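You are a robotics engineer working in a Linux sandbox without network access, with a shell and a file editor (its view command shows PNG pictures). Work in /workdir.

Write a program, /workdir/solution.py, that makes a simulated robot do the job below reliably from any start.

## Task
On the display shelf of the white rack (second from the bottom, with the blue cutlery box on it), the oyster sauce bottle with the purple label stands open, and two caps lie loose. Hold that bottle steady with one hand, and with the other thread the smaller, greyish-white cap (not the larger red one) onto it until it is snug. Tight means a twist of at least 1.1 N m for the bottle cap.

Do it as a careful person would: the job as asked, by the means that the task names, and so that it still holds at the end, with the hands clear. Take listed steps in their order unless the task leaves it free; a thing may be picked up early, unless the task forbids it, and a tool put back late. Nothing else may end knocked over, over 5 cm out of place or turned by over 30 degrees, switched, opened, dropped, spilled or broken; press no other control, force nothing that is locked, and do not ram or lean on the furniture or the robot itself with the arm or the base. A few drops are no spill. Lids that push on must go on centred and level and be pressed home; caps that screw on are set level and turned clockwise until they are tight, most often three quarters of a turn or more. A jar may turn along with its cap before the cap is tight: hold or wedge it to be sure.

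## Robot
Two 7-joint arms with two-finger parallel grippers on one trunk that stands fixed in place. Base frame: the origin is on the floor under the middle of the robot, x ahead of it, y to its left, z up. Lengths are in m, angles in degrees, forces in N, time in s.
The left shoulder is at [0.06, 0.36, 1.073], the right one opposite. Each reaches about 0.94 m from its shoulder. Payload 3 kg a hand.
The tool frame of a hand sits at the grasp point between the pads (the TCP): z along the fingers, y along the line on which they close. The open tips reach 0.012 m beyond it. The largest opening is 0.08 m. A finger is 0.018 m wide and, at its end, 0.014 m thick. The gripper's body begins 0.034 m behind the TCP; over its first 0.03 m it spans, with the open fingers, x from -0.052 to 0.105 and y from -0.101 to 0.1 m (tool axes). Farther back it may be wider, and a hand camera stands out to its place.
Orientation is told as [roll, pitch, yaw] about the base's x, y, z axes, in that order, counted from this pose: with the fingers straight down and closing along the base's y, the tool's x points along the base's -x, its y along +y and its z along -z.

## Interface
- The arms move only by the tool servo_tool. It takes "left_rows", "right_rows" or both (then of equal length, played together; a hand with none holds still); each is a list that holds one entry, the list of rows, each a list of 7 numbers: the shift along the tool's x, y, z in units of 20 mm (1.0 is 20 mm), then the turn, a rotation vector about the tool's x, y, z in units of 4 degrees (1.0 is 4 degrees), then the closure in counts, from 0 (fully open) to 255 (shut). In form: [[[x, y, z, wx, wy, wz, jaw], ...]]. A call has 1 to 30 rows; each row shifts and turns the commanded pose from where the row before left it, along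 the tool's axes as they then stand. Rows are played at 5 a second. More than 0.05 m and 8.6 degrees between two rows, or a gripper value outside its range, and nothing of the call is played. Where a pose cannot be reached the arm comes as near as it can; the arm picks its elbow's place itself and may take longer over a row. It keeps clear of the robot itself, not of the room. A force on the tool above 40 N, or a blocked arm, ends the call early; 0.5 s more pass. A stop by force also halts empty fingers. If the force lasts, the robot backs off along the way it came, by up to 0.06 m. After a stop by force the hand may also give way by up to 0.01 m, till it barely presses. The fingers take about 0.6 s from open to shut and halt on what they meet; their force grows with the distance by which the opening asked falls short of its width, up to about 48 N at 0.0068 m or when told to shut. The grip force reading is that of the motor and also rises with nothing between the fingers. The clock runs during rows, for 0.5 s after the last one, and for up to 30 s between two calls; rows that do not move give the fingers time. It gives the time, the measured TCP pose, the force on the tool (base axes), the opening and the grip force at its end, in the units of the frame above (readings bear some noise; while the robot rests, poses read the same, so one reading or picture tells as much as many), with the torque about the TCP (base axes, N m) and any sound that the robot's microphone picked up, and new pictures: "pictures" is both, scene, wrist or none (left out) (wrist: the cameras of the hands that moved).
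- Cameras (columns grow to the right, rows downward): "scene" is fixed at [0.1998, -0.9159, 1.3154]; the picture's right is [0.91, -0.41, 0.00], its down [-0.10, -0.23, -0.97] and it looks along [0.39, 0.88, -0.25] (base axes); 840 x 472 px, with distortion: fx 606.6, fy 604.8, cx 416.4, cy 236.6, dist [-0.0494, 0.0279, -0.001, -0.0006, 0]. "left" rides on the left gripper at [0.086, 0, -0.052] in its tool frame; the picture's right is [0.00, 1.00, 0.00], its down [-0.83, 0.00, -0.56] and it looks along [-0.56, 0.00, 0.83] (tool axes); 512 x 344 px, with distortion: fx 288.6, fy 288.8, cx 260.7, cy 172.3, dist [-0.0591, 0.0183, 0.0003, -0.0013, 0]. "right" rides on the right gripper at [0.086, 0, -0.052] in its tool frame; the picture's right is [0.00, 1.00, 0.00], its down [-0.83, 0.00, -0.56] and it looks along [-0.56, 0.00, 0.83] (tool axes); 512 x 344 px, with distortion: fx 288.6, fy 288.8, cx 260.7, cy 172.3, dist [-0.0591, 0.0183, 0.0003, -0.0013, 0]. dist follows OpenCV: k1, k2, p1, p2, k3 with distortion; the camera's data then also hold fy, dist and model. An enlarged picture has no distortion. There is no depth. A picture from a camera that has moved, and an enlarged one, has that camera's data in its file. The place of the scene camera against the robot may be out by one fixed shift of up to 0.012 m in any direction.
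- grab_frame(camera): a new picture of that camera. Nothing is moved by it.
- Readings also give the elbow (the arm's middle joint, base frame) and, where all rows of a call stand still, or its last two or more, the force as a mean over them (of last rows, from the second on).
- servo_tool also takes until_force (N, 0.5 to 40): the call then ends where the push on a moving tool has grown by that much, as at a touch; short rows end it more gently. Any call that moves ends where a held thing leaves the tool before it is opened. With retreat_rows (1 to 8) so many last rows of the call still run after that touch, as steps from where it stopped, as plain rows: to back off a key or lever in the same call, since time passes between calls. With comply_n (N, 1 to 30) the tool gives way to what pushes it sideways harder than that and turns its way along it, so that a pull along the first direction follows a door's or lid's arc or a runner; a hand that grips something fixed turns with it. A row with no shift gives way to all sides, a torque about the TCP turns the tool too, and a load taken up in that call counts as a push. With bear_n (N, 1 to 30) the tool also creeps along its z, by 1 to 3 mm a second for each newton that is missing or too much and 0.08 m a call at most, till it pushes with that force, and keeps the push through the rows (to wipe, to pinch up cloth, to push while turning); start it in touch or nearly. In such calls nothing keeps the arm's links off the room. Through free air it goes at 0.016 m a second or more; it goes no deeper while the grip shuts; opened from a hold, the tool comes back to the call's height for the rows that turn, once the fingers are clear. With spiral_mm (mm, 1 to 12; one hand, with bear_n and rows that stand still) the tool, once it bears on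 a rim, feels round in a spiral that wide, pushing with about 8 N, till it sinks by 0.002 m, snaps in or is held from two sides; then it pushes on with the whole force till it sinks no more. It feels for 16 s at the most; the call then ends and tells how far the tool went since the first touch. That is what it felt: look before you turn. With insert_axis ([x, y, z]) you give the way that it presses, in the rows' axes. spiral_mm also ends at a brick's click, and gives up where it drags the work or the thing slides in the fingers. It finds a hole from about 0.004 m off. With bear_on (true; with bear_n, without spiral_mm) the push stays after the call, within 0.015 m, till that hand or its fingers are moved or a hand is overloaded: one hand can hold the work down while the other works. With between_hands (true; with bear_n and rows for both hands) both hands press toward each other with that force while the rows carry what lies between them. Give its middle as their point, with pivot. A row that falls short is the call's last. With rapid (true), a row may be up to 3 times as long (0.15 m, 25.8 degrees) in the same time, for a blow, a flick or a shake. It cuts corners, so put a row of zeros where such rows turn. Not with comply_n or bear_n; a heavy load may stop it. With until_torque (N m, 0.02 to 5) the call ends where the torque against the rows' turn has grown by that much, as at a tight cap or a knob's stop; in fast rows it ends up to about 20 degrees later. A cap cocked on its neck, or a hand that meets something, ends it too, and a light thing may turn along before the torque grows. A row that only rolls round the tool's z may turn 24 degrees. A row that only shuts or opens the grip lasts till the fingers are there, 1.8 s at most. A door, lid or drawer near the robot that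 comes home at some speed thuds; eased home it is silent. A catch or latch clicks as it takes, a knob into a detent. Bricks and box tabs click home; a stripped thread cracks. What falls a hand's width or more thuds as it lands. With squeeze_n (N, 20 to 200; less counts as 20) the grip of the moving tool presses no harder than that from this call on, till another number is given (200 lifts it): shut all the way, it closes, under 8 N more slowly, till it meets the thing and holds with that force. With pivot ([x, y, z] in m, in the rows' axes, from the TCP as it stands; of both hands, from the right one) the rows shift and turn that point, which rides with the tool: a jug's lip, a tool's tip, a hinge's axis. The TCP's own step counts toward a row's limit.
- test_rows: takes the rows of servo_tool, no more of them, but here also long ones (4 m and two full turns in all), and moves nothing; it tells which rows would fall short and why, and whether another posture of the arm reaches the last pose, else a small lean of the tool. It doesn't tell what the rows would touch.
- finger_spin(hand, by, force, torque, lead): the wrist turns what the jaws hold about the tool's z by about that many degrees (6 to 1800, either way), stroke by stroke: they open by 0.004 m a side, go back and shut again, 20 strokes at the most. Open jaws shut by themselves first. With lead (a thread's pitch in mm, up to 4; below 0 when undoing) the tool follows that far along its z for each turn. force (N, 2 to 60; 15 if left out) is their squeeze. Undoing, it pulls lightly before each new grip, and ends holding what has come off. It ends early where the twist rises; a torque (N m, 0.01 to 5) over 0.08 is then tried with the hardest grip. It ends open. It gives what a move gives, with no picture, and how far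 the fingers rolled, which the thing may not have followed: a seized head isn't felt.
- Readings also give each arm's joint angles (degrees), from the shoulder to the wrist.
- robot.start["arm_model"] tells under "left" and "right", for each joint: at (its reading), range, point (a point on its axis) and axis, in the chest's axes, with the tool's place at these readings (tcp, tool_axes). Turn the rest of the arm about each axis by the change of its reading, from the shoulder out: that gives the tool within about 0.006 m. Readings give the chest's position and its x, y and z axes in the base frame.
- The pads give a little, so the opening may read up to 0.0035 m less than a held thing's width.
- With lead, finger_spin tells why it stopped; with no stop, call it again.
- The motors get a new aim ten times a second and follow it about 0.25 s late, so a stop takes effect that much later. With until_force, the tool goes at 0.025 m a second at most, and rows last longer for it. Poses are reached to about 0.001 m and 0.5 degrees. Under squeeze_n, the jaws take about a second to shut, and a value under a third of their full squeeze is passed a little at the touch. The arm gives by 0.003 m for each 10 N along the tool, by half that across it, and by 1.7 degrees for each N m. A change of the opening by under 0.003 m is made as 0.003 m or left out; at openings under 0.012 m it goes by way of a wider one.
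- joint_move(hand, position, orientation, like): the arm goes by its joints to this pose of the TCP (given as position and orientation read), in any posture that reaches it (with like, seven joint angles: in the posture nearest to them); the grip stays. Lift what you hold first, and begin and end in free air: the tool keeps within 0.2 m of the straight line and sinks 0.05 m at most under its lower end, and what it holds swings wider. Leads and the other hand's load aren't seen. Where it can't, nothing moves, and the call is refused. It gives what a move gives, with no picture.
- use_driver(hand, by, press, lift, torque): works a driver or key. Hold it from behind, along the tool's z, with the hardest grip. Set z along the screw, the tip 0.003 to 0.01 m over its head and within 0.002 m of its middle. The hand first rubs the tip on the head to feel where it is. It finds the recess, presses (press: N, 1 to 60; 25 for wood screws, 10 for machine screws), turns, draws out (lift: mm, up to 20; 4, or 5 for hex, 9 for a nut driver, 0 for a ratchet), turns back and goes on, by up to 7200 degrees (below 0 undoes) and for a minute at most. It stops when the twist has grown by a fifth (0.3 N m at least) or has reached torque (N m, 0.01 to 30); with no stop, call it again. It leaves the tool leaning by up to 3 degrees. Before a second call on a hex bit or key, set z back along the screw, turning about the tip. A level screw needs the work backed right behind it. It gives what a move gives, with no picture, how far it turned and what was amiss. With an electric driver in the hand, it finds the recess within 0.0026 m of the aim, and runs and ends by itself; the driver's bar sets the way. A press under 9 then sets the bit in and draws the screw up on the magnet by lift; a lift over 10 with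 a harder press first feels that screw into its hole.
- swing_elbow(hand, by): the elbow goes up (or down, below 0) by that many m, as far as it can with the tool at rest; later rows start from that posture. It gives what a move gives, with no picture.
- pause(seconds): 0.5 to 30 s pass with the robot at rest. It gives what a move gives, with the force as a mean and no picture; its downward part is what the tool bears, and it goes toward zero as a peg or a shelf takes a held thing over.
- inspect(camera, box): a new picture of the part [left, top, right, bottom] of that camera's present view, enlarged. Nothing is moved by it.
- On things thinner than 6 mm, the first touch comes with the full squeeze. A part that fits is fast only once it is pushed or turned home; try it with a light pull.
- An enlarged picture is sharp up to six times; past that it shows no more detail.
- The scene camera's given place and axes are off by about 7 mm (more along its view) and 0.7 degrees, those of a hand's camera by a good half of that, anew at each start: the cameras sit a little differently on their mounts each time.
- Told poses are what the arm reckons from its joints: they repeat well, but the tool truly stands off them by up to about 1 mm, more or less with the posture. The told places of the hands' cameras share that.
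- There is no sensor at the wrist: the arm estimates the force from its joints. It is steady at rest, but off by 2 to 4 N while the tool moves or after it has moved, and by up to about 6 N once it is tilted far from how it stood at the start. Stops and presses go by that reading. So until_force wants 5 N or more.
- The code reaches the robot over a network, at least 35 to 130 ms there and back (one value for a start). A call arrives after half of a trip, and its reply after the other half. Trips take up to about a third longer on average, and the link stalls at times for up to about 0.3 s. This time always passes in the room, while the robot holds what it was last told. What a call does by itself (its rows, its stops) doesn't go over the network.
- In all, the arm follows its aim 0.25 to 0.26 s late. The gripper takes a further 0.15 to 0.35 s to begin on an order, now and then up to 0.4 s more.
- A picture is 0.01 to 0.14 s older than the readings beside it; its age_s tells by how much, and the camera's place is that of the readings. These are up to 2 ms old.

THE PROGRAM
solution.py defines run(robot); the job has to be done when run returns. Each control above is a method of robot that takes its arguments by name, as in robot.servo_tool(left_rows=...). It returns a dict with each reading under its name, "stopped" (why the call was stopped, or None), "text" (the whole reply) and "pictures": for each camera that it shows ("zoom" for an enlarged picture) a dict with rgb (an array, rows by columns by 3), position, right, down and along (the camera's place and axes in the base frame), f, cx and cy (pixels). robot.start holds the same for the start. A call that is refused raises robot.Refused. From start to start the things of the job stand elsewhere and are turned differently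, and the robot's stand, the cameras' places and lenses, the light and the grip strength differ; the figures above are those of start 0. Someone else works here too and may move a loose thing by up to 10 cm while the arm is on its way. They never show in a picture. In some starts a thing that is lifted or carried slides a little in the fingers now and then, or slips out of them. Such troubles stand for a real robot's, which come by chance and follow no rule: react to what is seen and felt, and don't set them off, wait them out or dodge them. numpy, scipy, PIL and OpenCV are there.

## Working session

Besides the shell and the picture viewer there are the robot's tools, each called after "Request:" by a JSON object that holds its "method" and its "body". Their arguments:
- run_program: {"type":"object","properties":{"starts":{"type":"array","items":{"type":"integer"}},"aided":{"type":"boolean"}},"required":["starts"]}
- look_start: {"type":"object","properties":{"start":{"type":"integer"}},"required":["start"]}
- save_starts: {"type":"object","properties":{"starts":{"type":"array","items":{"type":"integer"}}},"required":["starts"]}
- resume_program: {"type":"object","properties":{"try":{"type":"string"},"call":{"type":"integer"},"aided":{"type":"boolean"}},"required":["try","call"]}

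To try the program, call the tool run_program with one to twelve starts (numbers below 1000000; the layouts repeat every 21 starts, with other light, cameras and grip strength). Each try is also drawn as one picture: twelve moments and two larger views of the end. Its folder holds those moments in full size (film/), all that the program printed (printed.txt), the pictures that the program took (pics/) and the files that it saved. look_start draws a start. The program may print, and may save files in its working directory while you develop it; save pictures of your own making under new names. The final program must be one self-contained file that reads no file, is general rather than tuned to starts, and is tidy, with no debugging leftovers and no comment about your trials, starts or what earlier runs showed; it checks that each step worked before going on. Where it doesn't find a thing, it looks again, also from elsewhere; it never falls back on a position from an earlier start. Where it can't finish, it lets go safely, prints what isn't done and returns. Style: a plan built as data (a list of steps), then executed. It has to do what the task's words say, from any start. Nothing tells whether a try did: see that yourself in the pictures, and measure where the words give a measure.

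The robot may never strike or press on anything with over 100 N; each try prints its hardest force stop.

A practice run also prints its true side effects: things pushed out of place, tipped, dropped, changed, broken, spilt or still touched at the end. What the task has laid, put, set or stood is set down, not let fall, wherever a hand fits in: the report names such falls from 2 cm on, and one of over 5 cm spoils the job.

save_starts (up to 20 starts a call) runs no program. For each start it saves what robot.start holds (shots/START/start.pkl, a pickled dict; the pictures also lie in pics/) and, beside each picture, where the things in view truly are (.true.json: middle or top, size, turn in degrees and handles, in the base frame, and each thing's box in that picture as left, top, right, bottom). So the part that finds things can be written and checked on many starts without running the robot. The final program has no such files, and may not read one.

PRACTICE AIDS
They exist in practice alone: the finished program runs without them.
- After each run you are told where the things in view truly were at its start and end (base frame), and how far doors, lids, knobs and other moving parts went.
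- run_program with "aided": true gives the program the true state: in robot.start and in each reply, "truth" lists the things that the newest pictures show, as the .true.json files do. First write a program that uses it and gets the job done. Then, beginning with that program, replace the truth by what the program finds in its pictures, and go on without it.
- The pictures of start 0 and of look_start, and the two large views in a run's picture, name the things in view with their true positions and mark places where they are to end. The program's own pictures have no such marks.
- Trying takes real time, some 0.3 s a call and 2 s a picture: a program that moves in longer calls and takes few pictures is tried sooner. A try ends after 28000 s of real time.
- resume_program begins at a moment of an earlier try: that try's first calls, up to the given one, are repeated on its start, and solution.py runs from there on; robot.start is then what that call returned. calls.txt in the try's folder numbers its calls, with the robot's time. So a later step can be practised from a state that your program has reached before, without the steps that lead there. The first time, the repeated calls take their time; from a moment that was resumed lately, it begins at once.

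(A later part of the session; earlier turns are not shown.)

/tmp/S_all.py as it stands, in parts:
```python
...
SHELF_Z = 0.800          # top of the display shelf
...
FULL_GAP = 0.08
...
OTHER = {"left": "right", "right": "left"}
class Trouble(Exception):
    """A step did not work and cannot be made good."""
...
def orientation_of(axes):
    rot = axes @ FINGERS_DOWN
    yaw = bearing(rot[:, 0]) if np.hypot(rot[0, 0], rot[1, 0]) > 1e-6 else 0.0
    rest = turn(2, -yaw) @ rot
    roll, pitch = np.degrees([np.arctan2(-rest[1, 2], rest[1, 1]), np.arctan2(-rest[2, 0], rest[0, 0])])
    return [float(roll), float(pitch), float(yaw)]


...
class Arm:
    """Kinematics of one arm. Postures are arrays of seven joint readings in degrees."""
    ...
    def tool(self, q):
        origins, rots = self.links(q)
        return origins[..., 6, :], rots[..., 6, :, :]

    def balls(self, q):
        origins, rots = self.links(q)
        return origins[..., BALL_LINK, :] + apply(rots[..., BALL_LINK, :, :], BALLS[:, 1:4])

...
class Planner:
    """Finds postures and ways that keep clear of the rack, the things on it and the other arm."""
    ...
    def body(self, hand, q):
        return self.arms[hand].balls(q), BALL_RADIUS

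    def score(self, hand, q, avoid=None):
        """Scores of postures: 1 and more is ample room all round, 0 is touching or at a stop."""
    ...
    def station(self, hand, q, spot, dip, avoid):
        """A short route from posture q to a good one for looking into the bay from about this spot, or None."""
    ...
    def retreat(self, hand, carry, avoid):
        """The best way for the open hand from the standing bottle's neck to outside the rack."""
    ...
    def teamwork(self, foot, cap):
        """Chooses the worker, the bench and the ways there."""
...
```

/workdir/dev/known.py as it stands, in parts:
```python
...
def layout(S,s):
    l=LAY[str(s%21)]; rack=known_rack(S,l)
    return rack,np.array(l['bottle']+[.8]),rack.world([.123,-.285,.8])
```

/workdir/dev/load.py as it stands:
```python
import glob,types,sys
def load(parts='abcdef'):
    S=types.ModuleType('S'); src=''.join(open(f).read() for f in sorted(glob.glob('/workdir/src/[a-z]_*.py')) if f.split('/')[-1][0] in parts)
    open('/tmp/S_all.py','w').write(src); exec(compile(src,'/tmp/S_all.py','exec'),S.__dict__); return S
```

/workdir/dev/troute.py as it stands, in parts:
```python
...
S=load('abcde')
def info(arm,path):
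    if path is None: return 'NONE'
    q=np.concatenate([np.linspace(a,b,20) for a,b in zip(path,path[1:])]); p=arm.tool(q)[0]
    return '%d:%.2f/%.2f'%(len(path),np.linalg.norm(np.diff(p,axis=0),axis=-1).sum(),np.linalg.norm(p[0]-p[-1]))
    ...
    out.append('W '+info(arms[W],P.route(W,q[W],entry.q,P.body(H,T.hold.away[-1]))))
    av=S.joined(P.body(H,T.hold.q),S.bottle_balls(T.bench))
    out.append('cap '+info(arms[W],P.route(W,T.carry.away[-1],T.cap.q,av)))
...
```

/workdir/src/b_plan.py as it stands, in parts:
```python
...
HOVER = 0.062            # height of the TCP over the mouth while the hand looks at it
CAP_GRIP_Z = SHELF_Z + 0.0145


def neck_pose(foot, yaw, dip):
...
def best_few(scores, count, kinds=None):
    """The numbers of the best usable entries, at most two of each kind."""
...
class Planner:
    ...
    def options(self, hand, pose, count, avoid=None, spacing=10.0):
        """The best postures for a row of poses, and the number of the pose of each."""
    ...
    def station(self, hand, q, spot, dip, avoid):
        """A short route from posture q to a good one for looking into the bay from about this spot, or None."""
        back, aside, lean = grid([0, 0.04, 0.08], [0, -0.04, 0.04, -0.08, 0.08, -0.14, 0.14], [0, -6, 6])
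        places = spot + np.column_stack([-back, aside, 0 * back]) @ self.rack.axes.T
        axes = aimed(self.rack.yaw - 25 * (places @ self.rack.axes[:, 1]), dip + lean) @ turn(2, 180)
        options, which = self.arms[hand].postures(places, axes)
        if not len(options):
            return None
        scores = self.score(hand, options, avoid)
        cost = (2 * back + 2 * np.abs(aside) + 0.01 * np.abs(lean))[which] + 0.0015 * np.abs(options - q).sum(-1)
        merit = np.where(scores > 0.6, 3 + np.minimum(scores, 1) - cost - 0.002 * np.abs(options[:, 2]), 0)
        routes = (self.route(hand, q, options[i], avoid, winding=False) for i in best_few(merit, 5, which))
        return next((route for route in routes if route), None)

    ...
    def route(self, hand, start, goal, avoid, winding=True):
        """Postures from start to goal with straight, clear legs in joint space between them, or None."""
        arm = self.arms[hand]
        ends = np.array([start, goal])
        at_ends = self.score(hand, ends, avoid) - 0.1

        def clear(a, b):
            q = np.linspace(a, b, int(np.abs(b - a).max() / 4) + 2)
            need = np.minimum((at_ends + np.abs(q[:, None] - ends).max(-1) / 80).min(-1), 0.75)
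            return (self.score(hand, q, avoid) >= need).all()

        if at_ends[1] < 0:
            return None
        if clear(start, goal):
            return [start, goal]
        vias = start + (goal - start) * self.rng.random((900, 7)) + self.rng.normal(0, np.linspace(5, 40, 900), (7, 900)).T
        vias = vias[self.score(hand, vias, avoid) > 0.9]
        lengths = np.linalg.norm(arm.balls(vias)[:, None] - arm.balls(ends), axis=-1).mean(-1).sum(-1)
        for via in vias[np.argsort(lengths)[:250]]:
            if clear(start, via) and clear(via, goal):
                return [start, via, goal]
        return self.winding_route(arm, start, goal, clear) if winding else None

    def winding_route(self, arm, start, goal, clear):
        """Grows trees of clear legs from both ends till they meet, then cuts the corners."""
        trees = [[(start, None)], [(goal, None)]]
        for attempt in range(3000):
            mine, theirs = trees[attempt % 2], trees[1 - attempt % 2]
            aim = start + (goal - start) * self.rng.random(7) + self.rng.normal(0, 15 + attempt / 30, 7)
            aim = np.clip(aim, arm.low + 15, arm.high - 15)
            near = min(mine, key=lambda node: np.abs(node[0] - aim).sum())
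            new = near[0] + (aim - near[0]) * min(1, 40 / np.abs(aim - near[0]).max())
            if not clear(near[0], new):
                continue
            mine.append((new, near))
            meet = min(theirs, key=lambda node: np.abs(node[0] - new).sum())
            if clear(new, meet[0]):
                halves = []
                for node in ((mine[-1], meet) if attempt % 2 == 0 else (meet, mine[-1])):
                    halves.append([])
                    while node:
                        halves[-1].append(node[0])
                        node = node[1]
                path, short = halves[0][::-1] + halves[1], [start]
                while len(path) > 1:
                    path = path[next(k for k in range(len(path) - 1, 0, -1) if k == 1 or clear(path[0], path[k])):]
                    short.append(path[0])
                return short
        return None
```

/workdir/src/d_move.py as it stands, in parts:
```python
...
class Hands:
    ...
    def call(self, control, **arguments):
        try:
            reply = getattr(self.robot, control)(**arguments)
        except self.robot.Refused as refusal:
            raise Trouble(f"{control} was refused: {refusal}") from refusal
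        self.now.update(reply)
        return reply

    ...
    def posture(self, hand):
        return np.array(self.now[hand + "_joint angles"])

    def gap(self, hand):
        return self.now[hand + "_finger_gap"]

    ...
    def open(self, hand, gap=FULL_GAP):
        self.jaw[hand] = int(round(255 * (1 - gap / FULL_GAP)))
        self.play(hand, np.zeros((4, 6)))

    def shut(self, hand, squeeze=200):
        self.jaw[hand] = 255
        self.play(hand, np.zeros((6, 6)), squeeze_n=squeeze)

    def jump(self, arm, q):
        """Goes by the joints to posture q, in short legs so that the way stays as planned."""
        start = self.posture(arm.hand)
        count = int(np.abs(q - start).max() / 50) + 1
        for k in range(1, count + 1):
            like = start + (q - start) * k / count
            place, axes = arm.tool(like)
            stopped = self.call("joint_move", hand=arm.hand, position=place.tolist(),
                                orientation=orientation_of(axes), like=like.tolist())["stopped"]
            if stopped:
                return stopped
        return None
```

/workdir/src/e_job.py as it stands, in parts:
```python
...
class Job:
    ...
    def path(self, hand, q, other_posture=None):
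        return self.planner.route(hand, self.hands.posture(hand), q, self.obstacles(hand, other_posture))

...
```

```bash
cd /workdir; cp -r src /tmp/src_v1; python3 - <<'E'
p='src/d_move.py'; s=open(p).read()
s=s.replace('''    def shut(self''','''    def release(self, hand, gap=FULL_GAP):
        """Opens by degrees, so that what was held does not go along with a finger."""
        held = self.gap(hand)
        for width in (held - 0.0005, held + 0.0035, held + 0.0085, gap):
            self.open(hand, np.clip(width, 0, gap))

    def shut(self''')
old=s[s.index('    def jump(self'):]
new='''    def jump(self, arm, path):
        """Goes by the joints along a path of postures, in short legs; tells whether the arm kept to it."""
        for start, end in zip(path, path[1:]):
            for like in np.linspace(start, end, int(np.abs(end - start).max() / 30) + 2)[1:]:
                place, axes = arm.tool(like)
                try:
                    stopped = self.call("joint_move", hand=arm.hand, position=place.tolist(),
                                        orientation=orientation_of(axes), like=like.tolist())["stopped"]
                except Trouble:
                    return False
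                if stopped:
                    raise Trouble(stopped)
                if np.linalg.norm(arm.balls(self.posture(arm.hand)) - arm.balls(like), axis=-1).max() > 0.05:
                    return False
        return True
'''
s=s.replace(old,new); open(p,'w').write(s)

p='src/b_plan.py'; s=open(p).read()
s=s.replace('''        lengths = np.linalg.norm(arm.balls(vias)[:, None] - arm.balls(ends), axis=-1).mean(-1).sum(-1)
        for via in vias[np.argsort(lengths)[:250]]:''','''        lengths = np.linalg.norm(arm.balls(vias)[:, None] - arm.balls(ends), axis=-1).mean(-1).sum(-1)
        for via in vias[np.argsort(lengths + 0.01 * np.maximum(np.abs(vias[:, 1]) - 45, 0))[:250]]:''')
s=s.replace('''        routes = (self.route(hand, q, options[i], avoid, winding=False) for i in best_few(merit, 5, which))
''','''        goals = options[best_few(merit, 6, which)]
        routes = (self.route(hand, q, goal, avoid, winding) for winding in (False, True) for goal in goals[:1 if winding else 6])
''')
s=s.replace('''        if at_ends[1] < 0:
            return None
        if clear(start, goal):''','''        if at_ends[1] < 0:
            return None
        if clear(start, goal):''')
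s=s.replace('''            aim = np.clip(aim, arm.low + 15, arm.high - 15)
''','''            aim = np.clip(aim, arm.low + SPARE, arm.high - SPARE)
''')
s=s.replace('''CAP_GRIP_Z = SHELF_Z + 0.0145
''','''CAP_GRIP_Z = SHELF_Z + 0.0145
SPARE = np.array([15, 45, 15, 15, 15, 25, 15])   # how far a winding route keeps from each joint's stops
''')
open(p,'w').write(s)
E
cat > /tmp/new_e.py <<'E'


# ---------------------------------------------------------------- the steps of the job
HIGH, LOW = (1.2, 72), (0.93, 45)      # height and dip of a hand that looks into the bay
STATIONS = [("left", 0.42, LOW), ("right", -0.08, HIGH), ("right", -0.25, HIGH), ("right", -0.42, HIGH),
            ("right", -0.42, LOW), ("right", -0.12, LOW), ("left", 0.12, LOW), ("left", 0.08, HIGH),
            ("left", 0.25, HIGH), ("left", 0.42, HIGH)]
E
cd dev; sed -i 's/^S=load(.abcde.)/S=load("abcde")\nif "ALT" in __import__("os").environ: exec(open("\/tmp\/new_e.py").read(),S.__dict__)/' troute.py
(timeout 500 python3 troute.py 2 6 9 10 13 14 15 16 18 > /tmp/r1.txt 2>&1 & ALT=1 timeout 500 python3 troute.py 0 1 2 6 9 10 13 14 15 16 18 > /tmp/r2.txt 2>&1; wait); cat /tmp/r1.txt; echo; grep tour /tmp/r2.txt
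```

```text
2 tour 2:0.43/0.41 2:0.04/0.04 3:0.67/0.29 8:3.54/0.38 2:0.17/0.17 2:0.30/0.28 2:0.32/0.30 2:0.29/0.27 2:0.17/0.17 2:0.17/0.17 2s
    r 0.55 H 2:0.42/0.39 W 3:0.83/0.47 cap 2:0.30/0.26 hov 2:0.42/0.37 neck 2:0.41/0.12 0s
6 tour 3:1.35/0.37 2:0.09/0.09 2:0.30/0.27 3:0.37/0.34 2:0.17/0.17 3:0.48/0.28 4:0.80/0.30 3:0.46/0.30 2:0.17/0.17 2:0.17/0.17 2s
    r 0.71 H 3:0.36/0.32 W 2:0.65/0.37 cap 4:1.30/0.11 hov 2:0.23/0.23 neck 5:1.04/0.13 2s
9 tour 2:0.36/0.32 2:0.10/0.10 3:0.67/0.29 8:3.64/0.38 2:0.17/0.17 2:0.30/0.28 2:0.30/0.30 2:0.33/0.27 2:0.17/0.17 2:0.17/0.17 2s
    r 0.49 H 2:0.43/0.41 W 8:3.66/0.88 cap 3:0.39/0.13 hov 2:0.26/0.26 neck 3:0.58/0.13 2s
10 tour 3:0.98/0.36 2:0.06/0.06 3:0.34/0.27 2:0.34/0.32 2:0.17/0.17 3:0.43/0.27 3:0.60/0.34 2:0.29/0.27 2:0.17/0.17 2:0.17/0.17 1s
    l 0.66 H 2:0.72/0.26 W 3:0.65/0.55 cap 2:0.15/0.13 hov 2:0.29/0.25 neck 3:0.29/0.13 0s
13 tour 2:0.33/0.32 2:0.14/0.14 3:0.54/0.27 6:1.43/0.34 2:0.17/0.17 2:0.30/0.28 2:0.31/0.30 2:0.29/0.28 2:0.18/0.17 2:0.18/0.17 1s
    r 0.69 H 2:0.35/0.33 W NONE cap 8:1.55/0.25 hov 3:0.50/0.37 neck 6:1.57/0.13 1s
14 tour 6:2.22/0.45 3:0.67/0.59 2:0.30/0.27 3:0.38/0.34 2:0.17/0.17 3:0.50/0.28 4:0.79/0.30 3:0.39/0.30 2:0.17/0.17 2:0.17/0.17 3s
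    r 0.54 H 3:0.41/0.32 W 3:0.86/0.70 cap 3:0.23/0.11 hov 2:0.23/0.23 neck 3:1.25/0.13 0s
15 tour 7:2.09/0.44 2:0.09/0.09 2:0.30/0.27 3:0.37/0.34 2:0.17/0.17 3:0.57/0.28 4:1.30/0.30 3:0.38/0.30 2:0.17/0.17 2:0.17/0.17 3s
    r 0.59 H 3:0.38/0.32 W NONE cap 4:0.95/0.25 hov 3:0.39/0.37 neck 5:1.48/0.13 6s
16 tour 3:0.55/0.40 2:0.16/0.16 2:0.43/0.27 2:0.32/0.30 2:0.17/0.17 3:0.37/0.27 2:0.17/0.16 3:0.45/0.32 2:0.17/0.17 2:0.17/0.17 1s
    r 0.78 H 3:0.45/0.44 W 2:0.85/0.43 cap 3:0.53/0.13 hov 2:0.25/0.25 neck 5:1.34/0.13 0s
18 tour 3:0.49/0.28 2:0.14/0.14 3:0.44/0.28 3:0.84/0.28 2:0.17/0.17 3:0.50/0.27 2:0.43/0.34 2:0.29/0.27 2:0.17/0.17 2:0.17/0.17 1s
    r 0.52 H 3:0.72/0.37 W 3:0.69/0.53 cap 3:0.46/0.11 hov 3:0.32/0.23 neck 6:1.06/0.13 1s

0 tour 2:0.30/0.29 2:0.13/0.13 2:0.17/0.17 2:0.13/0.13 2:0.29/0.27 2:0.32/0.30 2:0.23/0.22 2:0.31/0.28 2:0.17/0.17 2:0.13/0.13 1s
1 tour 3:0.48/0.32 2:0.07/0.07 2:0.17/0.17 2:0.17/0.17 3:0.42/0.27 2:0.17/0.16 2:0.17/0.16 3:0.40/0.32 2:0.17/0.17 2:0.17/0.17 1s
2 tour 2:0.43/0.41 2:0.04/0.04 2:0.17/0.17 2:0.17/0.17 2:0.32/0.30 4:0.95/0.58 2:0.16/0.16 3:0.34/0.27 2:0.03/0.03 2:0.17/0.17 2s
6 tour 3:1.35/0.37 2:0.09/0.09 2:0.17/0.17 2:0.17/0.17 3:0.62/0.28 2:0.66/0.46 3:0.49/0.30 6:0.67/0.30 2:0.17/0.17 2:0.17/0.17 2s
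9 tour 2:0.36/0.32 2:0.10/0.10 2:0.17/0.17 2:0.17/0.17 2:0.32/0.30 4:1.08/0.58 2:0.16/0.16 3:0.33/0.27 2:0.03/0.03 2:0.17/0.17 1s
10 tour 3:0.98/0.36 2:0.06/0.06 2:0.17/0.17 2:0.17/0.17 3:0.48/0.27 3:0.43/0.22 3:0.60/0.34 2:0.29/0.27 2:0.17/0.17 2:0.17/0.17 1s
13 tour 2:0.33/0.32 2:0.14/0.14 2:0.17/0.17 2:0.17/0.17 2:0.30/0.28 3:0.65/0.46 2:0.16/0.16 3:0.35/0.33 2:0.18/0.17 2:0.18/0.17 0s
14 tour 6:2.22/0.45 3:0.67/0.59 2:0.17/0.17 2:0.17/0.17 3:0.54/0.28 2:0.66/0.46 3:0.55/0.30 7:1.01/0.30 2:0.17/0.17 2:0.17/0.17 4s
15 tour 7:2.09/0.44 2:0.09/0.09 2:0.17/0.17 2:0.17/0.17 3:0.57/0.28 2:0.65/0.46 6:0.98/0.30 3:1.39/0.30 2:0.17/0.17 2:0.17/0.17 3s
16 tour 3:0.55/0.40 2:0.16/0.16 2:0.17/0.17 2:0.17/0.17 3:0.42/0.27 2:0.17/0.16 2:0.17/0.16 3:0.45/0.32 2:0.17/0.17 2:0.17/0.17 1s
18 tour 3:0.49/0.28 2:0.14/0.14 2:0.17/0.17 2:0.17/0.17 3:0.48/0.27 3:0.43/0.22 2:0.43/0.34 2:0.29/0.27 2:0.17/0.17 2:0.17/0.17 1s
```

```bash
cd /workdir; python3 - <<'E'
p='src/b_plan.py'; s=open(p).read()
old=s[s.index('        return self.winding_route(arm, start'):]
new='''        path = self.winding_route(arm, start, goal, clear) if winding else None
        return path and self.drawn_taut(path, clear)

    def winding_route(self, arm, start, goal, clear):
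        """Grows trees of clear legs from both ends till they meet."""
        trees = [[[start]], [[goal]]]
        for attempt in range(4000):
            mine, theirs = trees[attempt % 2], trees[1 - attempt % 2]
            spare = np.maximum(SPARE - attempt / 40, 15)
            aim = start + (goal - start) * self.rng.random(7) + self.rng.normal(0, 15 + attempt / 30, 7)
            aim = np.clip(aim, arm.low + spare, arm.high - spare)
            near = min(mine, key=lambda branch: np.abs(branch[-1] - aim).sum())
            new = near[-1] + (aim - near[-1]) * 40 / max(40, np.abs(aim - near[-1]).max())
            if clear(near[-1], new):
                mine.append(near + [new])
                meet = min(theirs, key=lambda branch: np.abs(branch[-1] - new).sum())
                if clear(new, meet[-1]):
                    return (mine[-1] + meet[::-1])[::-1 if attempt % 2 else 1]
        return None

    def drawn_taut(self, path, clear):
        """The path with its corners cut and its needless postures left out."""
        for _ in range(300):
            cut = np.sort(self.rng.uniform(0, len(path) - 1, 2))
            first, last = cut.astype(int)
            ends = [path[k] + share * (path[k + 1] - path[k]) for k, share in zip((first, last), cut % 1)]
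            if first < last and clear(*ends):
                path = path[:first + 1] + ends + path[last + 1:]
        short = path[:1]
        while len(path) > 1:
            path = path[next(k for k in range(len(path) - 1, 0, -1) if k == 1 or clear(path[0], path[k])):]
            short.append(path[0])
        return short
'''
s=s.replace(old,new); open(p,'w').write(s)
E
cat > /tmp/new_e.py <<'E'
STATIONS = [("left", 0.08, HIGH), ("left", 0.25, HIGH), ("left", 0.42, HIGH),
            ("right", -0.08, HIGH), ("right", -0.25, HIGH), ("right", -0.42, HIGH),
            ("left", 0.42, LOW), ("right", -0.42, LOW), ("left", 0.12, LOW), ("right", -0.12, LOW)]
E
cd dev; (ALT=1 timeout 550 python3 troute.py 0 1 2 4 6 9 10 12 > /tmp/r1.txt 2>&1 & ALT=1 timeout 550 python3 troute.py 13 14 15 16 17 18 19 20 > /tmp/r2.txt 2>&1; wait); cat /tmp/r1.txt /tmp/r2.txt
```

```text
0 tour 2:0.27/0.27 2:0.17/0.17 2:0.13/0.13 2:0.13/0.13 2:0.17/0.17 2:0.13/0.13 2:0.29/0.27 2:0.29/0.27 2:0.32/0.30 2:0.29/0.26 1s
    l 0.69 H 2:0.46/0.14 W 2:0.27/0.09 cap 2:0.27/0.12 hov 2:0.26/0.25 neck 3:0.28/0.13 0s
1 tour 2:0.12/0.12 2:0.13/0.13 2:0.17/0.17 2:0.07/0.07 2:0.17/0.17 2:0.17/0.17 3:0.37/0.27 3:0.42/0.27 2:0.17/0.16 2:0.17/0.16 1s
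    r 0.78 H 3:0.18/0.07 W 3:0.53/0.37 cap 3:0.68/0.16 hov 2:0.28/0.28 neck 3:0.81/0.13 0s
2 tour 2:0.24/0.24 2:0.15/0.15 2:0.17/0.17 2:0.04/0.04 2:0.17/0.17 2:0.17/0.17 2:0.29/0.27 2:0.32/0.30 2:0.30/0.30 NONE 0s
    r 0.55 H 2:0.49/0.40 W NONE cap 2:0.30/0.26 hov 2:0.42/0.37 neck 2:0.41/0.12 0s
4 tour 2:0.07/0.07 2:0.17/0.17 2:0.17/0.17 2:0.25/0.24 2:0.17/0.17 2:0.17/0.17 3:0.33/0.27 3:0.40/0.27 2:0.32/0.30 2:0.25/0.22 1s
    r 0.78 H 3:0.25/0.11 W 3:0.50/0.07 cap 3:0.34/0.15 hov 3:0.27/0.27 neck 3:0.45/0.13 0s
6 tour 2:0.20/0.20 2:0.17/0.17 2:0.17/0.17 2:0.09/0.09 2:0.17/0.17 2:0.17/0.17 3:0.77/0.28 3:0.62/0.28 3:0.49/0.30 2:0.66/0.46 1s
    r 0.72 H 9:0.77/0.11 W NONE cap 9:0.73/0.11 hov 2:0.23/0.23 neck 11:0.89/0.13 3s
9 tour 2:0.16/0.16 2:0.03/0.03 2:0.17/0.17 2:0.10/0.10 2:0.17/0.17 2:0.17/0.17 2:0.29/0.27 2:0.32/0.30 2:0.32/0.30 NONE 0s
    r 0.42 H 2:0.59/0.40 W 6:1.15/0.94 cap 3:0.33/0.13 hov 2:0.26/0.26 neck 3:0.85/0.13 1s
10 tour 2:0.09/0.09 2:0.13/0.13 2:0.17/0.17 2:0.06/0.06 2:0.17/0.17 2:0.17/0.17 3:0.53/0.27 3:0.48/0.27 3:0.47/0.26 3:0.51/0.22 1s
    r 0.66 H 3:0.50/0.07 W 2:0.51/0.31 cap 3:0.76/0.18 hov 3:0.32/0.29 neck 3:0.93/0.13 0s
12 tour 2:0.16/0.16 2:0.17/0.17 2:0.17/0.17 2:0.12/0.12 2:0.17/0.17 2:0.17/0.17 3:0.53/0.27 3:0.48/0.27 3:0.47/0.26 3:0.51/0.22 1s
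    r 0.78 H 3:0.30/0.07 W 3:0.46/0.31 cap 3:0.70/0.12 hov 2:0.26/0.25 neck 3:0.54/0.13 0s
13 tour 2:0.29/0.29 2:0.14/0.14 2:0.18/0.17 2:0.14/0.14 2:0.17/0.17 2:0.17/0.17 2:0.29/0.27 2:0.30/0.28 2:0.30/0.30 NONE 0s
    r 0.69 H 2:0.44/0.35 W 3:1.01/0.55 cap 7:1.14/0.25 hov 3:0.53/0.37 neck 7:1.20/0.13 2s
14 tour 2:0.07/0.07 2:0.17/0.17 2:0.17/0.17 3:0.92/0.59 2:0.17/0.17 2:0.17/0.17 3:0.58/0.28 3:0.51/0.28 3:0.66/0.30 2:0.66/0.46 1s
    r 0.61 H 12:1.49/0.11 W 2:0.27/0.26 cap 3:0.25/0.11 hov 2:0.23/0.23 neck 3:1.24/0.13 1s
15 tour 2:0.07/0.07 2:0.17/0.17 2:0.17/0.17 2:0.09/0.09 2:0.17/0.17 2:0.17/0.17 3:0.77/0.28 3:0.62/0.28 6:0.57/0.30 2:0.65/0.46 2s
    r 0.60 H 13:2.29/0.11 W 9:0.50/0.26 cap 7:0.86/0.25 hov 3:0.40/0.37 neck 8:0.92/0.13 5s
16 tour 2:0.06/0.05 2:0.17/0.17 2:0.17/0.17 2:0.16/0.16 2:0.17/0.17 2:0.17/0.17 3:0.32/0.27 3:0.42/0.27 2:0.17/0.16 2:0.17/0.16 1s
    r 0.78 H 3:0.21/0.17 W 2:0.39/0.27 cap 3:0.43/0.13 hov 2:0.25/0.25 neck 3:1.33/0.13 0s
17 tour 2:0.10/0.10 2:0.17/0.17 2:0.17/0.17 2:0.11/0.11 2:0.17/0.17 2:0.17/0.17 3:0.32/0.27 3:0.42/0.27 2:0.17/0.16 2:0.17/0.16 1s
    r 0.78 H 3:0.18/0.07 W 2:0.29/0.12 cap 2:0.48/0.17 hov 2:0.28/0.28 neck 3:0.54/0.12 0s
18 tour 2:0.17/0.17 2:0.17/0.17 2:0.17/0.17 2:0.14/0.14 2:0.17/0.17 2:0.17/0.17 3:0.53/0.27 3:0.48/0.27 3:0.48/0.22 3:0.46/0.22 1s
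    r 0.52 H 2:0.44/0.05 W 2:0.50/0.31 cap 3:0.41/0.11 hov 3:0.25/0.23 neck 9:0.53/0.13 1s
19 tour 2:0.08/0.08 2:0.17/0.17 2:0.17/0.17 2:0.24/0.24 2:0.17/0.17 2:0.17/0.17 3:0.32/0.27 3:0.42/0.27 2:0.17/0.16 2:0.17/0.16 1s
    r 0.60 H 3:0.22/0.17 W 2:0.35/0.27 cap 3:0.42/0.13 hov 2:0.25/0.25 neck 9:0.65/0.13 1s
20 tour 2:0.15/0.15 2:0.13/0.13 2:0.13/0.13 2:0.11/0.11 2:0.13/0.13 2:0.13/0.13 3:0.32/0.27 3:0.37/0.27 2:0.30/0.30 2:0.22/0.22 1s
    r 0.73 H 2:0.23/0.12 W 3:0.37/0.26 cap 2:0.12/0.11 hov 3:0.48/0.21 neck 3:0.91/0.13 0s
```

```bash
cd /workdir; cat > /tmp/new_e.py <<'E'
STATIONS = [("left", 0.42, HIGH), ("left", 0.25, HIGH), ("left", 0.08, HIGH), ("left", 0.12, LOW), ("left", 0.42, LOW),
            ("right", -0.42, HIGH), ("right", -0.25, HIGH), ("right", -0.08, HIGH), ("right", -0.12, LOW), ("right", -0.42, LOW)]
E
cd dev; python3 - <<'E'
s=open('troute.py').read()
s=s.replace("""    av=S.joined""","""    out.append('(W '+info(arms[W],P.route(W,q[W],entry.q,P.body(H,q[H]))))
    out.append('H '+info(arms[H],P.route(H,q[H],T.hold.away[-1],P.body(W,entry.q)))+')')
    av=S.joined""")
open('troute.py','w').write(s)
E
(ALT=1 timeout 550 python3 troute.py 0 1 2 3 4 5 6 9 10 12 > /tmp/r1.txt 2>&1 & ALT=1 timeout 550 python3 troute.py 8 13 14 15 16 17 18 19 20 > /tmp/r2.txt 2>&1; wait); cat /tmp/r1.txt /tmp/r2.txt | sed 's/ 2:0.1[0-9]\/0.1[0-9]/ ./g'
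```

```text
0 tour 2:0.24/0.23 . . 2:0.32/0.27 2:0.30/0.30 2:0.20/0.20 . . 2:0.32/0.27 2:0.30/0.30 1s
    l 0.69 H 2:0.58/0.26 W 3:0.34/0.23 (W 3:0.34/0.23 H 2:0.58/0.26) cap 2:0.27/0.12 hov 2:0.26/0.25 neck 3:0.31/0.13 0s
1 tour . . . 2:0.42/0.27 2:0.33/0.30 3:0.27/0.27 . . 2:0.43/0.27 2:0.33/0.30 1s
    r 0.78 H 3:0.63/0.22 W 2:0.91/0.53 (W 2:0.91/0.53 H 3:0.49/0.22) cap 3:0.66/0.16 hov 2:0.28/0.28 neck 3:0.61/0.13 0s
2 tour 2:0.37/0.36 . 2:0.09/0.09 2:0.29/0.27 2:0.32/0.30 3:0.37/0.33 . . 3:0.57/0.29 8:2.77/0.52 3s
    r 0.51 H 2:0.45/0.26 W 3:0.68/0.33 (W 3:0.54/0.33 H 2:0.45/0.26) cap 2:0.30/0.26 hov 2:0.42/0.37 neck 2:0.42/0.12 0s
3 tour . . . 3:0.30/0.27 2:0.31/0.30 . . . 3:0.30/0.27 2:0.31/0.30 1s
    r 0.78 H 2:0.60/0.34 W 2:0.39/0.21 (W 2:0.39/0.21 H 2:0.60/0.34) cap 2:0.48/0.15 hov 2:0.23/0.23 neck 3:0.50/0.13 0s
4 tour 2:0.31/0.30 . . 2:0.39/0.27 2:0.31/0.30 . . . 2:0.39/0.27 2:0.31/0.30 1s
    r 0.78 H 3:0.27/0.23 W 2:0.68/0.28 (W 2:0.68/0.28 H 3:0.27/0.23) cap 2:0.53/0.17 hov 3:0.27/0.27 neck 3:0.58/0.13 0s
5 tour 2:0.32/0.31 . . 2:0.32/0.27 2:0.33/0.30 . . . 2:0.32/0.27 2:0.33/0.30 1s
    r 0.78 H 2:0.37/0.24 W 2:0.96/0.22 (W 2:0.96/0.22 H 2:0.37/0.24) cap 3:0.41/0.20 hov 2:0.33/0.32 neck 3:0.32/0.13 0s
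6 tour . . . 3:0.40/0.30 3:0.40/0.30 3:0.28/0.26 . . 2:0.31/0.27 2:0.62/0.46 1s
    r 0.70 H 3:0.70/0.20 W 2:0.72/0.40 (W 2:0.72/0.40 H 3:0.66/0.20) cap 11:0.85/0.11 hov 2:0.23/0.23 neck 9:0.65/0.13 3s
9 tour . . 2:0.03/0.03 2:0.30/0.29 2:0.32/0.30 3:0.44/0.41 . . 3:0.57/0.29 8:2.77/0.52 3s
    r 0.54 H 2:0.46/0.33 W 10:2.63/0.99 (W NONE H 2:0.46/0.33) cap 3:0.30/0.23 hov 2:0.35/0.34 neck 3:0.43/0.13 2s
10 tour 2:0.24/0.24 . . 3:0.32/0.27 3:0.61/0.26 2:0.30/0.29 . . 3:0.31/0.28 3:0.48/0.26 1s
    l 0.66 H 3:0.35/0.22 W 3:0.54/0.53 (W 3:0.54/0.53 H 3:0.43/0.22) cap . hov 2:0.29/0.25 neck 3:0.29/0.13 0s
12 tour . . . 3:0.35/0.28 3:0.61/0.26 2:0.24/0.24 . . 3:0.31/0.28 3:0.47/0.26 1s
    r 0.78 H 2:0.55/0.22 W 3:1.02/0.53 (W 3:0.84/0.53 H 2:0.55/0.22) cap 3:0.61/0.12 hov 2:0.26/0.25 neck 3:0.32/0.13 0s
8 tour 2:0.20/0.20 . . 2:0.39/0.27 2:0.31/0.30 2:0.24/0.24 . . 2:0.39/0.27 2:0.31/0.30 1s
    l 0.73 H 2:0.28/0.23 W 2:0.58/0.53 (W 2:0.58/0.53 H 2:0.28/0.23) cap 2:0.22/0.20 hov 2:0.34/0.33 neck 3:0.37/0.13 0s
13 tour 2:0.23/0.23 . . 2:0.29/0.28 2:0.31/0.30 2:0.41/0.38 . . 3:0.54/0.27 3:0.67/0.46 0s
    r 0.69 H 2:0.34/0.19 W 3:0.97/0.60 (W 3:1.15/0.60 H 2:0.34/0.19) cap 3:0.73/0.25 hov 3:0.45/0.37 neck 3:0.82/0.13 1s
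14 tour 3:0.31/0.28 . . 3:0.43/0.30 3:0.87/0.30 2:0.26/0.25 . . 2:0.31/0.27 2:0.62/0.46 1s
    r 0.61 H 3:0.66/0.20 W 3:0.78/0.70 (W 3:0.79/0.70 H 3:0.67/0.20) cap 3:0.20/0.11 hov 2:0.23/0.23 neck 3:0.62/0.13 0s
15 tour 3:0.32/0.30 . . 3:0.43/0.30 3:0.87/0.30 3:0.29/0.26 . . 2:0.31/0.27 2:0.62/0.46 1s
    r 0.66 H 3:0.68/0.20 W 8:0.89/0.70 (W 6:0.93/0.70 H 3:0.70/0.20) cap 7:0.68/0.25 hov 3:0.39/0.37 neck 11:1.02/0.13 5s
16 tour 3:0.29/0.29 . . 2:0.43/0.27 2:0.33/0.30 . . . 2:0.43/0.27 2:0.33/0.30 1s
    r 0.78 H 3:0.58/0.32 W 2:0.88/0.43 (W 2:0.88/0.43 H 3:0.65/0.32) cap 3:0.73/0.13 hov 2:0.25/0.25 neck 4:0.75/0.13 1s
17 tour 3:0.31/0.31 . . 2:0.43/0.27 2:0.33/0.30 2:0.25/0.25 . . 2:0.43/0.27 2:0.33/0.30 1s
    r 0.78 H 3:0.67/0.22 W 2:0.77/0.25 (W 2:0.77/0.25 H 3:0.63/0.22) cap 3:0.32/0.16 hov 2:0.28/0.28 neck 3:0.64/0.13 0s
18 tour 2:0.22/0.21 . . 3:0.35/0.28 3:0.56/0.26 2:0.22/0.21 . . 3:0.31/0.28 3:0.48/0.26 1s
    r 0.52 H 2:0.55/0.22 W 3:0.66/0.53 (W 3:0.69/0.53 H 2:0.55/0.22) cap 3:0.46/0.11 hov 3:0.32/0.23 neck 8:0.74/0.13 1s
19 tour 3:0.32/0.31 . . 2:0.43/0.27 2:0.33/0.30 . . . 2:0.43/0.27 2:0.33/0.30 1s
    r 0.61 H 3:0.52/0.32 W 2:0.94/0.43 (W 2:0.94/0.43 H 3:0.59/0.32) cap 3:0.49/0.13 hov 2:0.25/0.25 neck 5:0.65/0.13 1s
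20 tour 2:0.32/0.31 . . 3:0.30/0.27 2:0.31/0.30 2:0.25/0.25 . . 3:0.30/0.27 2:0.31/0.30 1s
    r 0.73 H 2:0.60/0.34 W 2:0.24/0.06 (W 2:0.24/0.06 H 2:0.60/0.34) cap . hov 3:0.95/0.21 neck 3:0.37/0.13 0s
```

```bash
cd /workdir; python3 - <<'E'
p='src/b_plan.py'; s=open(p).read()
s=s.replace('''        goals = options[best_few(merit, 6, which)]
        routes = (self.route(hand, q, goal, avoid, winding) for winding in (False, True) for goal in goals[:1 if winding else 6])
''','''        routes = (self.route(hand, q, options[i], avoid, winding=False) for i in best_few(merit, 8, which))
''')
open(p,'w').write(s)
E
cat > /tmp/new_e.py <<'E'
STATIONS = [(hand, side * across, level) for hand, side in (("left", 1), ("right", -1))
            for across, level in ((0.08, HIGH), (0.25, HIGH), (0.42, HIGH), (0.44, LOW), (0.12, LOW), (0.33, LOW))]
E
cd dev; (ALT=1 timeout 550 python3 troute.py 1 2 4 6 9 10 12 > /tmp/r1.txt 2>&1 & ALT=1 timeout 550 python3 troute.py 0 13 14 15 16 18 19 > /tmp/r2.txt 2>&1; wait); cat /tmp/r1.txt /tmp/r2.txt | sed 's/ 2:0.[0-3][0-9]\/0.[0-3][0-9]/ ./g'
```

```text
1 tour . . . 3:0.31/0.27 . . . . . 3:0.41/0.27 . . 1s
    r 0.78 H 3:0.18/0.14 W 2:0.52/0.44 (W 2:0.52/0.44 H 3:0.22/0.14) cap 3:0.68/0.16 hov . neck 3:0.81/0.13 0s
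2 tour . . . . . . . . . . 3:1.05/0.54 3:0.79/0.43 1s
    r 0.53 H . W . (W . H .) cap . hov 2:0.42/0.37 neck 2:0.42/0.12 0s
4 tour . . . 3:0.33/0.27 . . . . . 3:0.31/0.27 . . 1s
    r 0.78 H . W 3:0.79/0.19 (W 3:0.83/0.19 H .) cap 3:0.34/0.15 hov 3:0.27/0.27 neck 3:0.45/0.13 0s
6 tour . . . 3:0.72/0.29 NONE . . . . 3:0.47/0.29 3:0.57/0.48 2:0.57/0.43 1s
    r 0.72 H 3:0.62/0.17 W NONE (W NONE H 3:0.72/0.17) cap 5:0.69/0.11 hov . neck 14:1.26/0.13 3s
9 tour . . . . . . . . . . 3:0.89/0.54 3:0.79/0.43 1s
    r 0.46 H 2:0.52/0.29 W 3:1.07/0.79 (W NONE H 3:0.67/0.29) cap 3:0.25/0.13 hov . neck 3:0.72/0.13 0s
10 tour . . . 3:0.50/0.27 3:0.42/0.36 3:0.41/0.33 . . . 3:0.45/0.27 2:0.44/0.36 2:0.44/0.33 1s
    l 0.66 H 2:0.67/0.21 W 3:0.66/0.52 (W 3:0.57/0.52 H 2:0.67/0.21) cap . hov . neck 3:0.31/0.13 0s
12 tour . . . 3:0.50/0.27 3:0.42/0.36 3:0.41/0.33 . . . 3:0.45/0.27 2:0.44/0.36 2:0.44/0.33 1s
    r 0.78 H 3:0.72/0.21 W 3:0.72/0.52 (W 3:0.75/0.52 H 3:0.83/0.21) cap 3:0.49/0.12 hov . neck 3:0.52/0.13 0s
0 tour . . . 3:0.32/0.28 . . . . . . . . 1s
    l 0.69 H . W . (W . H .) cap . hov . neck 3:0.19/0.13 0s
13 tour . . . . . . . . . . 3:0.75/0.44 3:0.47/0.33 0s
    r 0.69 H . W 2:0.55/0.47 (W 2:0.55/0.47 H .) cap 3:0.52/0.25 hov 3:0.44/0.37 neck 3:0.59/0.13 0s
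14 tour . . . 3:0.72/0.29 NONE . 3:1.03/0.59 . . 3:0.52/0.29 2:0.41/0.32 . 1s
    r 0.43 H 3:0.70/0.17 W 7:0.68/0.40 (W 8:0.73/0.40 H 3:0.75/0.17) cap 5:0.76/0.14 hov . neck 9:1.08/0.13 5s
15 tour . . . 3:0.72/0.29 NONE . . . . 3:0.47/0.29 3:0.57/0.48 2:0.57/0.43 1s
    r 0.66 H 3:0.67/0.17 W 7:0.91/0.67 (W 7:0.96/0.67 H 3:0.83/0.17) cap 7:0.68/0.25 hov 3:0.39/0.37 neck 11:1.02/0.13 4s
16 tour . . . 3:0.31/0.27 . . . . . 3:0.41/0.27 . . 1s
    r 0.78 H 3:0.27/0.24 W 2:0.47/0.34 (W 2:0.47/0.34 H 3:0.26/0.24) cap 3:0.59/0.13 hov . neck 6:0.67/0.13 1s
18 tour . . . 3:0.50/0.27 2:0.44/0.36 2:0.44/0.33 . . . 3:0.41/0.27 2:0.44/0.36 2:0.44/0.33 1s
    r 0.42 H 3:0.67/0.21 W 3:0.67/0.52 (W 3:0.66/0.52 H 3:0.64/0.21) cap 3:0.40/0.11 hov 3:0.27/0.23 neck 7:0.36/0.13 1s
19 tour . . . 3:0.31/0.27 . . . . . 3:0.41/0.27 . . 1s
    r 0.60 H 3:0.26/0.24 W 2:0.46/0.34 (W 2:0.46/0.34 H 3:0.26/0.24) cap 3:0.39/0.13 hov . neck 8:0.77/0.13 1s
```

```bash
cd /workdir/dev; cat > /tmp/t.py <<'E'
import time,sys,pickle,numpy as np
sys.path.insert(0,'/workdir/dev')
from load import load; from known import *
np.set_printoptions(suppress=True,linewidth=200,precision=2)
S=load("abcde"); exec(open("/tmp/new_e.py").read(),S.__dict__)
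s=int(sys.argv[1])
st=pickle.load(open(f'../shots/{s}/start.pkl','rb'))
arms={h:S.Arm(h,st) for h in S.OTHER}; rack,foot,cap=layout(S,s); P=S.Planner(arms,rack)
q={h:np.array(st[h+'_joint angles']) for h in arms}
for hand,across,(height,dip) in S.STATIONS:
    spot=rack.axes@[rack.origin@rack.axes[:,0]-.1,across,height]
    path=P.station(hand,q[hand],spot,dip,P.body(S.OTHER[hand],q[S.OTHER[hand]]))
    if path: q[hand]=path[-1]; print(hand,q[hand].round(),arms[hand].tool(q[hand])[0])
for k in range(5):
    T=P.teamwork(foot,cap); W,H=T.worker,T.holder
    entry=P.retreat(W,T.carry,P.body(H,T.hold.away[-1]))
    t=time.time(); r=P.route(W,q[W],entry.q,P.body(H,T.hold.away[-1]))
    print(W,'%.2f'%T.score,'entry %.2f'%entry.score,entry.q.round(),arms[W].tool(entry.q)[0],P.score(W,entry.q,P.body(H,T.hold.away[-1])),r and len(r),'%.0fs'%(time.time()-t),flush=True)
E
(timeout 400 python3 /tmp/t.py 6 > /tmp/r1.txt 2>&1 & timeout 400 python3 /tmp/t.py 9 > /tmp/r2.txt 2>&1; wait); cat /tmp/r1.txt; tail -11 /tmp/r2.txt
```

```text
left [ 35. -38.  11. 139.  -6.  65.  45.] [0.35 0.08 1.2 ]
left [ 33. -59.  -6. 151. -12.  71.  25.] [0.35 0.25 1.2 ]
left [ 15. -66. -19. 152. -16.  75.  -5.] [0.35 0.42 1.2 ]
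left [  30.  -36.  -98.  158. -138.  -14.   55.] [0.35 0.52 0.93]
left [  24.  -31.  -77.  162. -151.  -10.   85.] [0.35 0.47 0.93]
right [ 35. -38.  11. 139.  -6.  65.  45.] [ 0.35 -0.08  1.2 ]
right [ 33. -59.  -6. 151. -12.  71.  25.] [ 0.35 -0.25  1.2 ]
right [ 15. -66. -19. 152. -16.  75.  -5.] [ 0.35 -0.42  1.2 ]
right [  30.  -36.  -98.  158. -138.  -14.   55.] [ 0.35 -0.52  0.93]
right [-16. -25.  68. 160. -53.   9. 105.] [ 0.35 -0.04  0.93]
right [  24.  -31.  -77.  162. -151.  -10.   85.] [ 0.35 -0.47  0.93]
right 0.72 entry -3.01 [ -90.   45.   41.  118. -152.  -73. -141.] [ 0.37 -0.53  0.97] -2.8870875737417583 None 0s
right 0.73 entry 0.87 [ -55.   29.  113.  157. -112.   65.  -48.] [ 0.37 -0.02  0.97] 1.2070880160159834 2 0s
right 0.70 entry 0.87 [ -73.   64.   76.  148. -149.  -17. -125.] [ 0.35 -0.11  0.99] 1.0639443300913212 2 0s
right 0.75 entry 0.87 [ -55.   29.  113.  157. -112.   65.  -48.] [ 0.37 -0.02  0.97] 1.2070880160159834 2 0s
right 0.71 entry 0.87 [ -66.   75.   78.  148. -148.    3. -123.] [ 0.37 -0.04  0.99] 1.119253700823413 3 0s
right [ -9. -62.  -1. 152. -12.  75.  35.] [ 0.33 -0.44  1.2 ]
right [-14. -78. -22. 154. -27.  85.  15.] [ 0.21 -0.56  1.2 ]
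right [-15. -83. -40. 142. -42.  93.  -5.] [ 0.09 -0.68  1.2 ]
right [-36. -75. -97. 159. -60.  35. -45.] [ 0.02 -0.75  0.93]
right [114.  24. -83. 156. 131. -20. -55.] [ 0.4  -0.37  0.93]
right [ -21.  -36.  -98.  155. -150.  -19.   65.] [ 0.1  -0.68  0.93]
right 0.46 entry 0.32 [ 93.  81. -93. 128. 136. 138.  61.] [ 0.5  -0.    1.01] 0.7154422649313048 3 0s
right 0.39 entry 0.04 [ -70.   91.   90.  144. -136.   46. -126.] [ 0.55 -0.1   1.01] 0.15195205526906883 12 2s
right 0.47 entry 0.34 [ 93.  81. -93. 128. 136. 138.  61.] [ 0.5  -0.    1.01] 0.7156824730903832 3 0s
right 0.44 entry 0.39 [ 93.  77. -93. 127. 132. 135.  58.] [ 0.5  -0.    1.01] 0.7178779591829237 3 0s
right 0.42 entry 0.38 [ 93.  78. -93. 127. 132. 136.  59.] [ 0.5  -0.    1.01] 0.7165284061244059 3 0s
```

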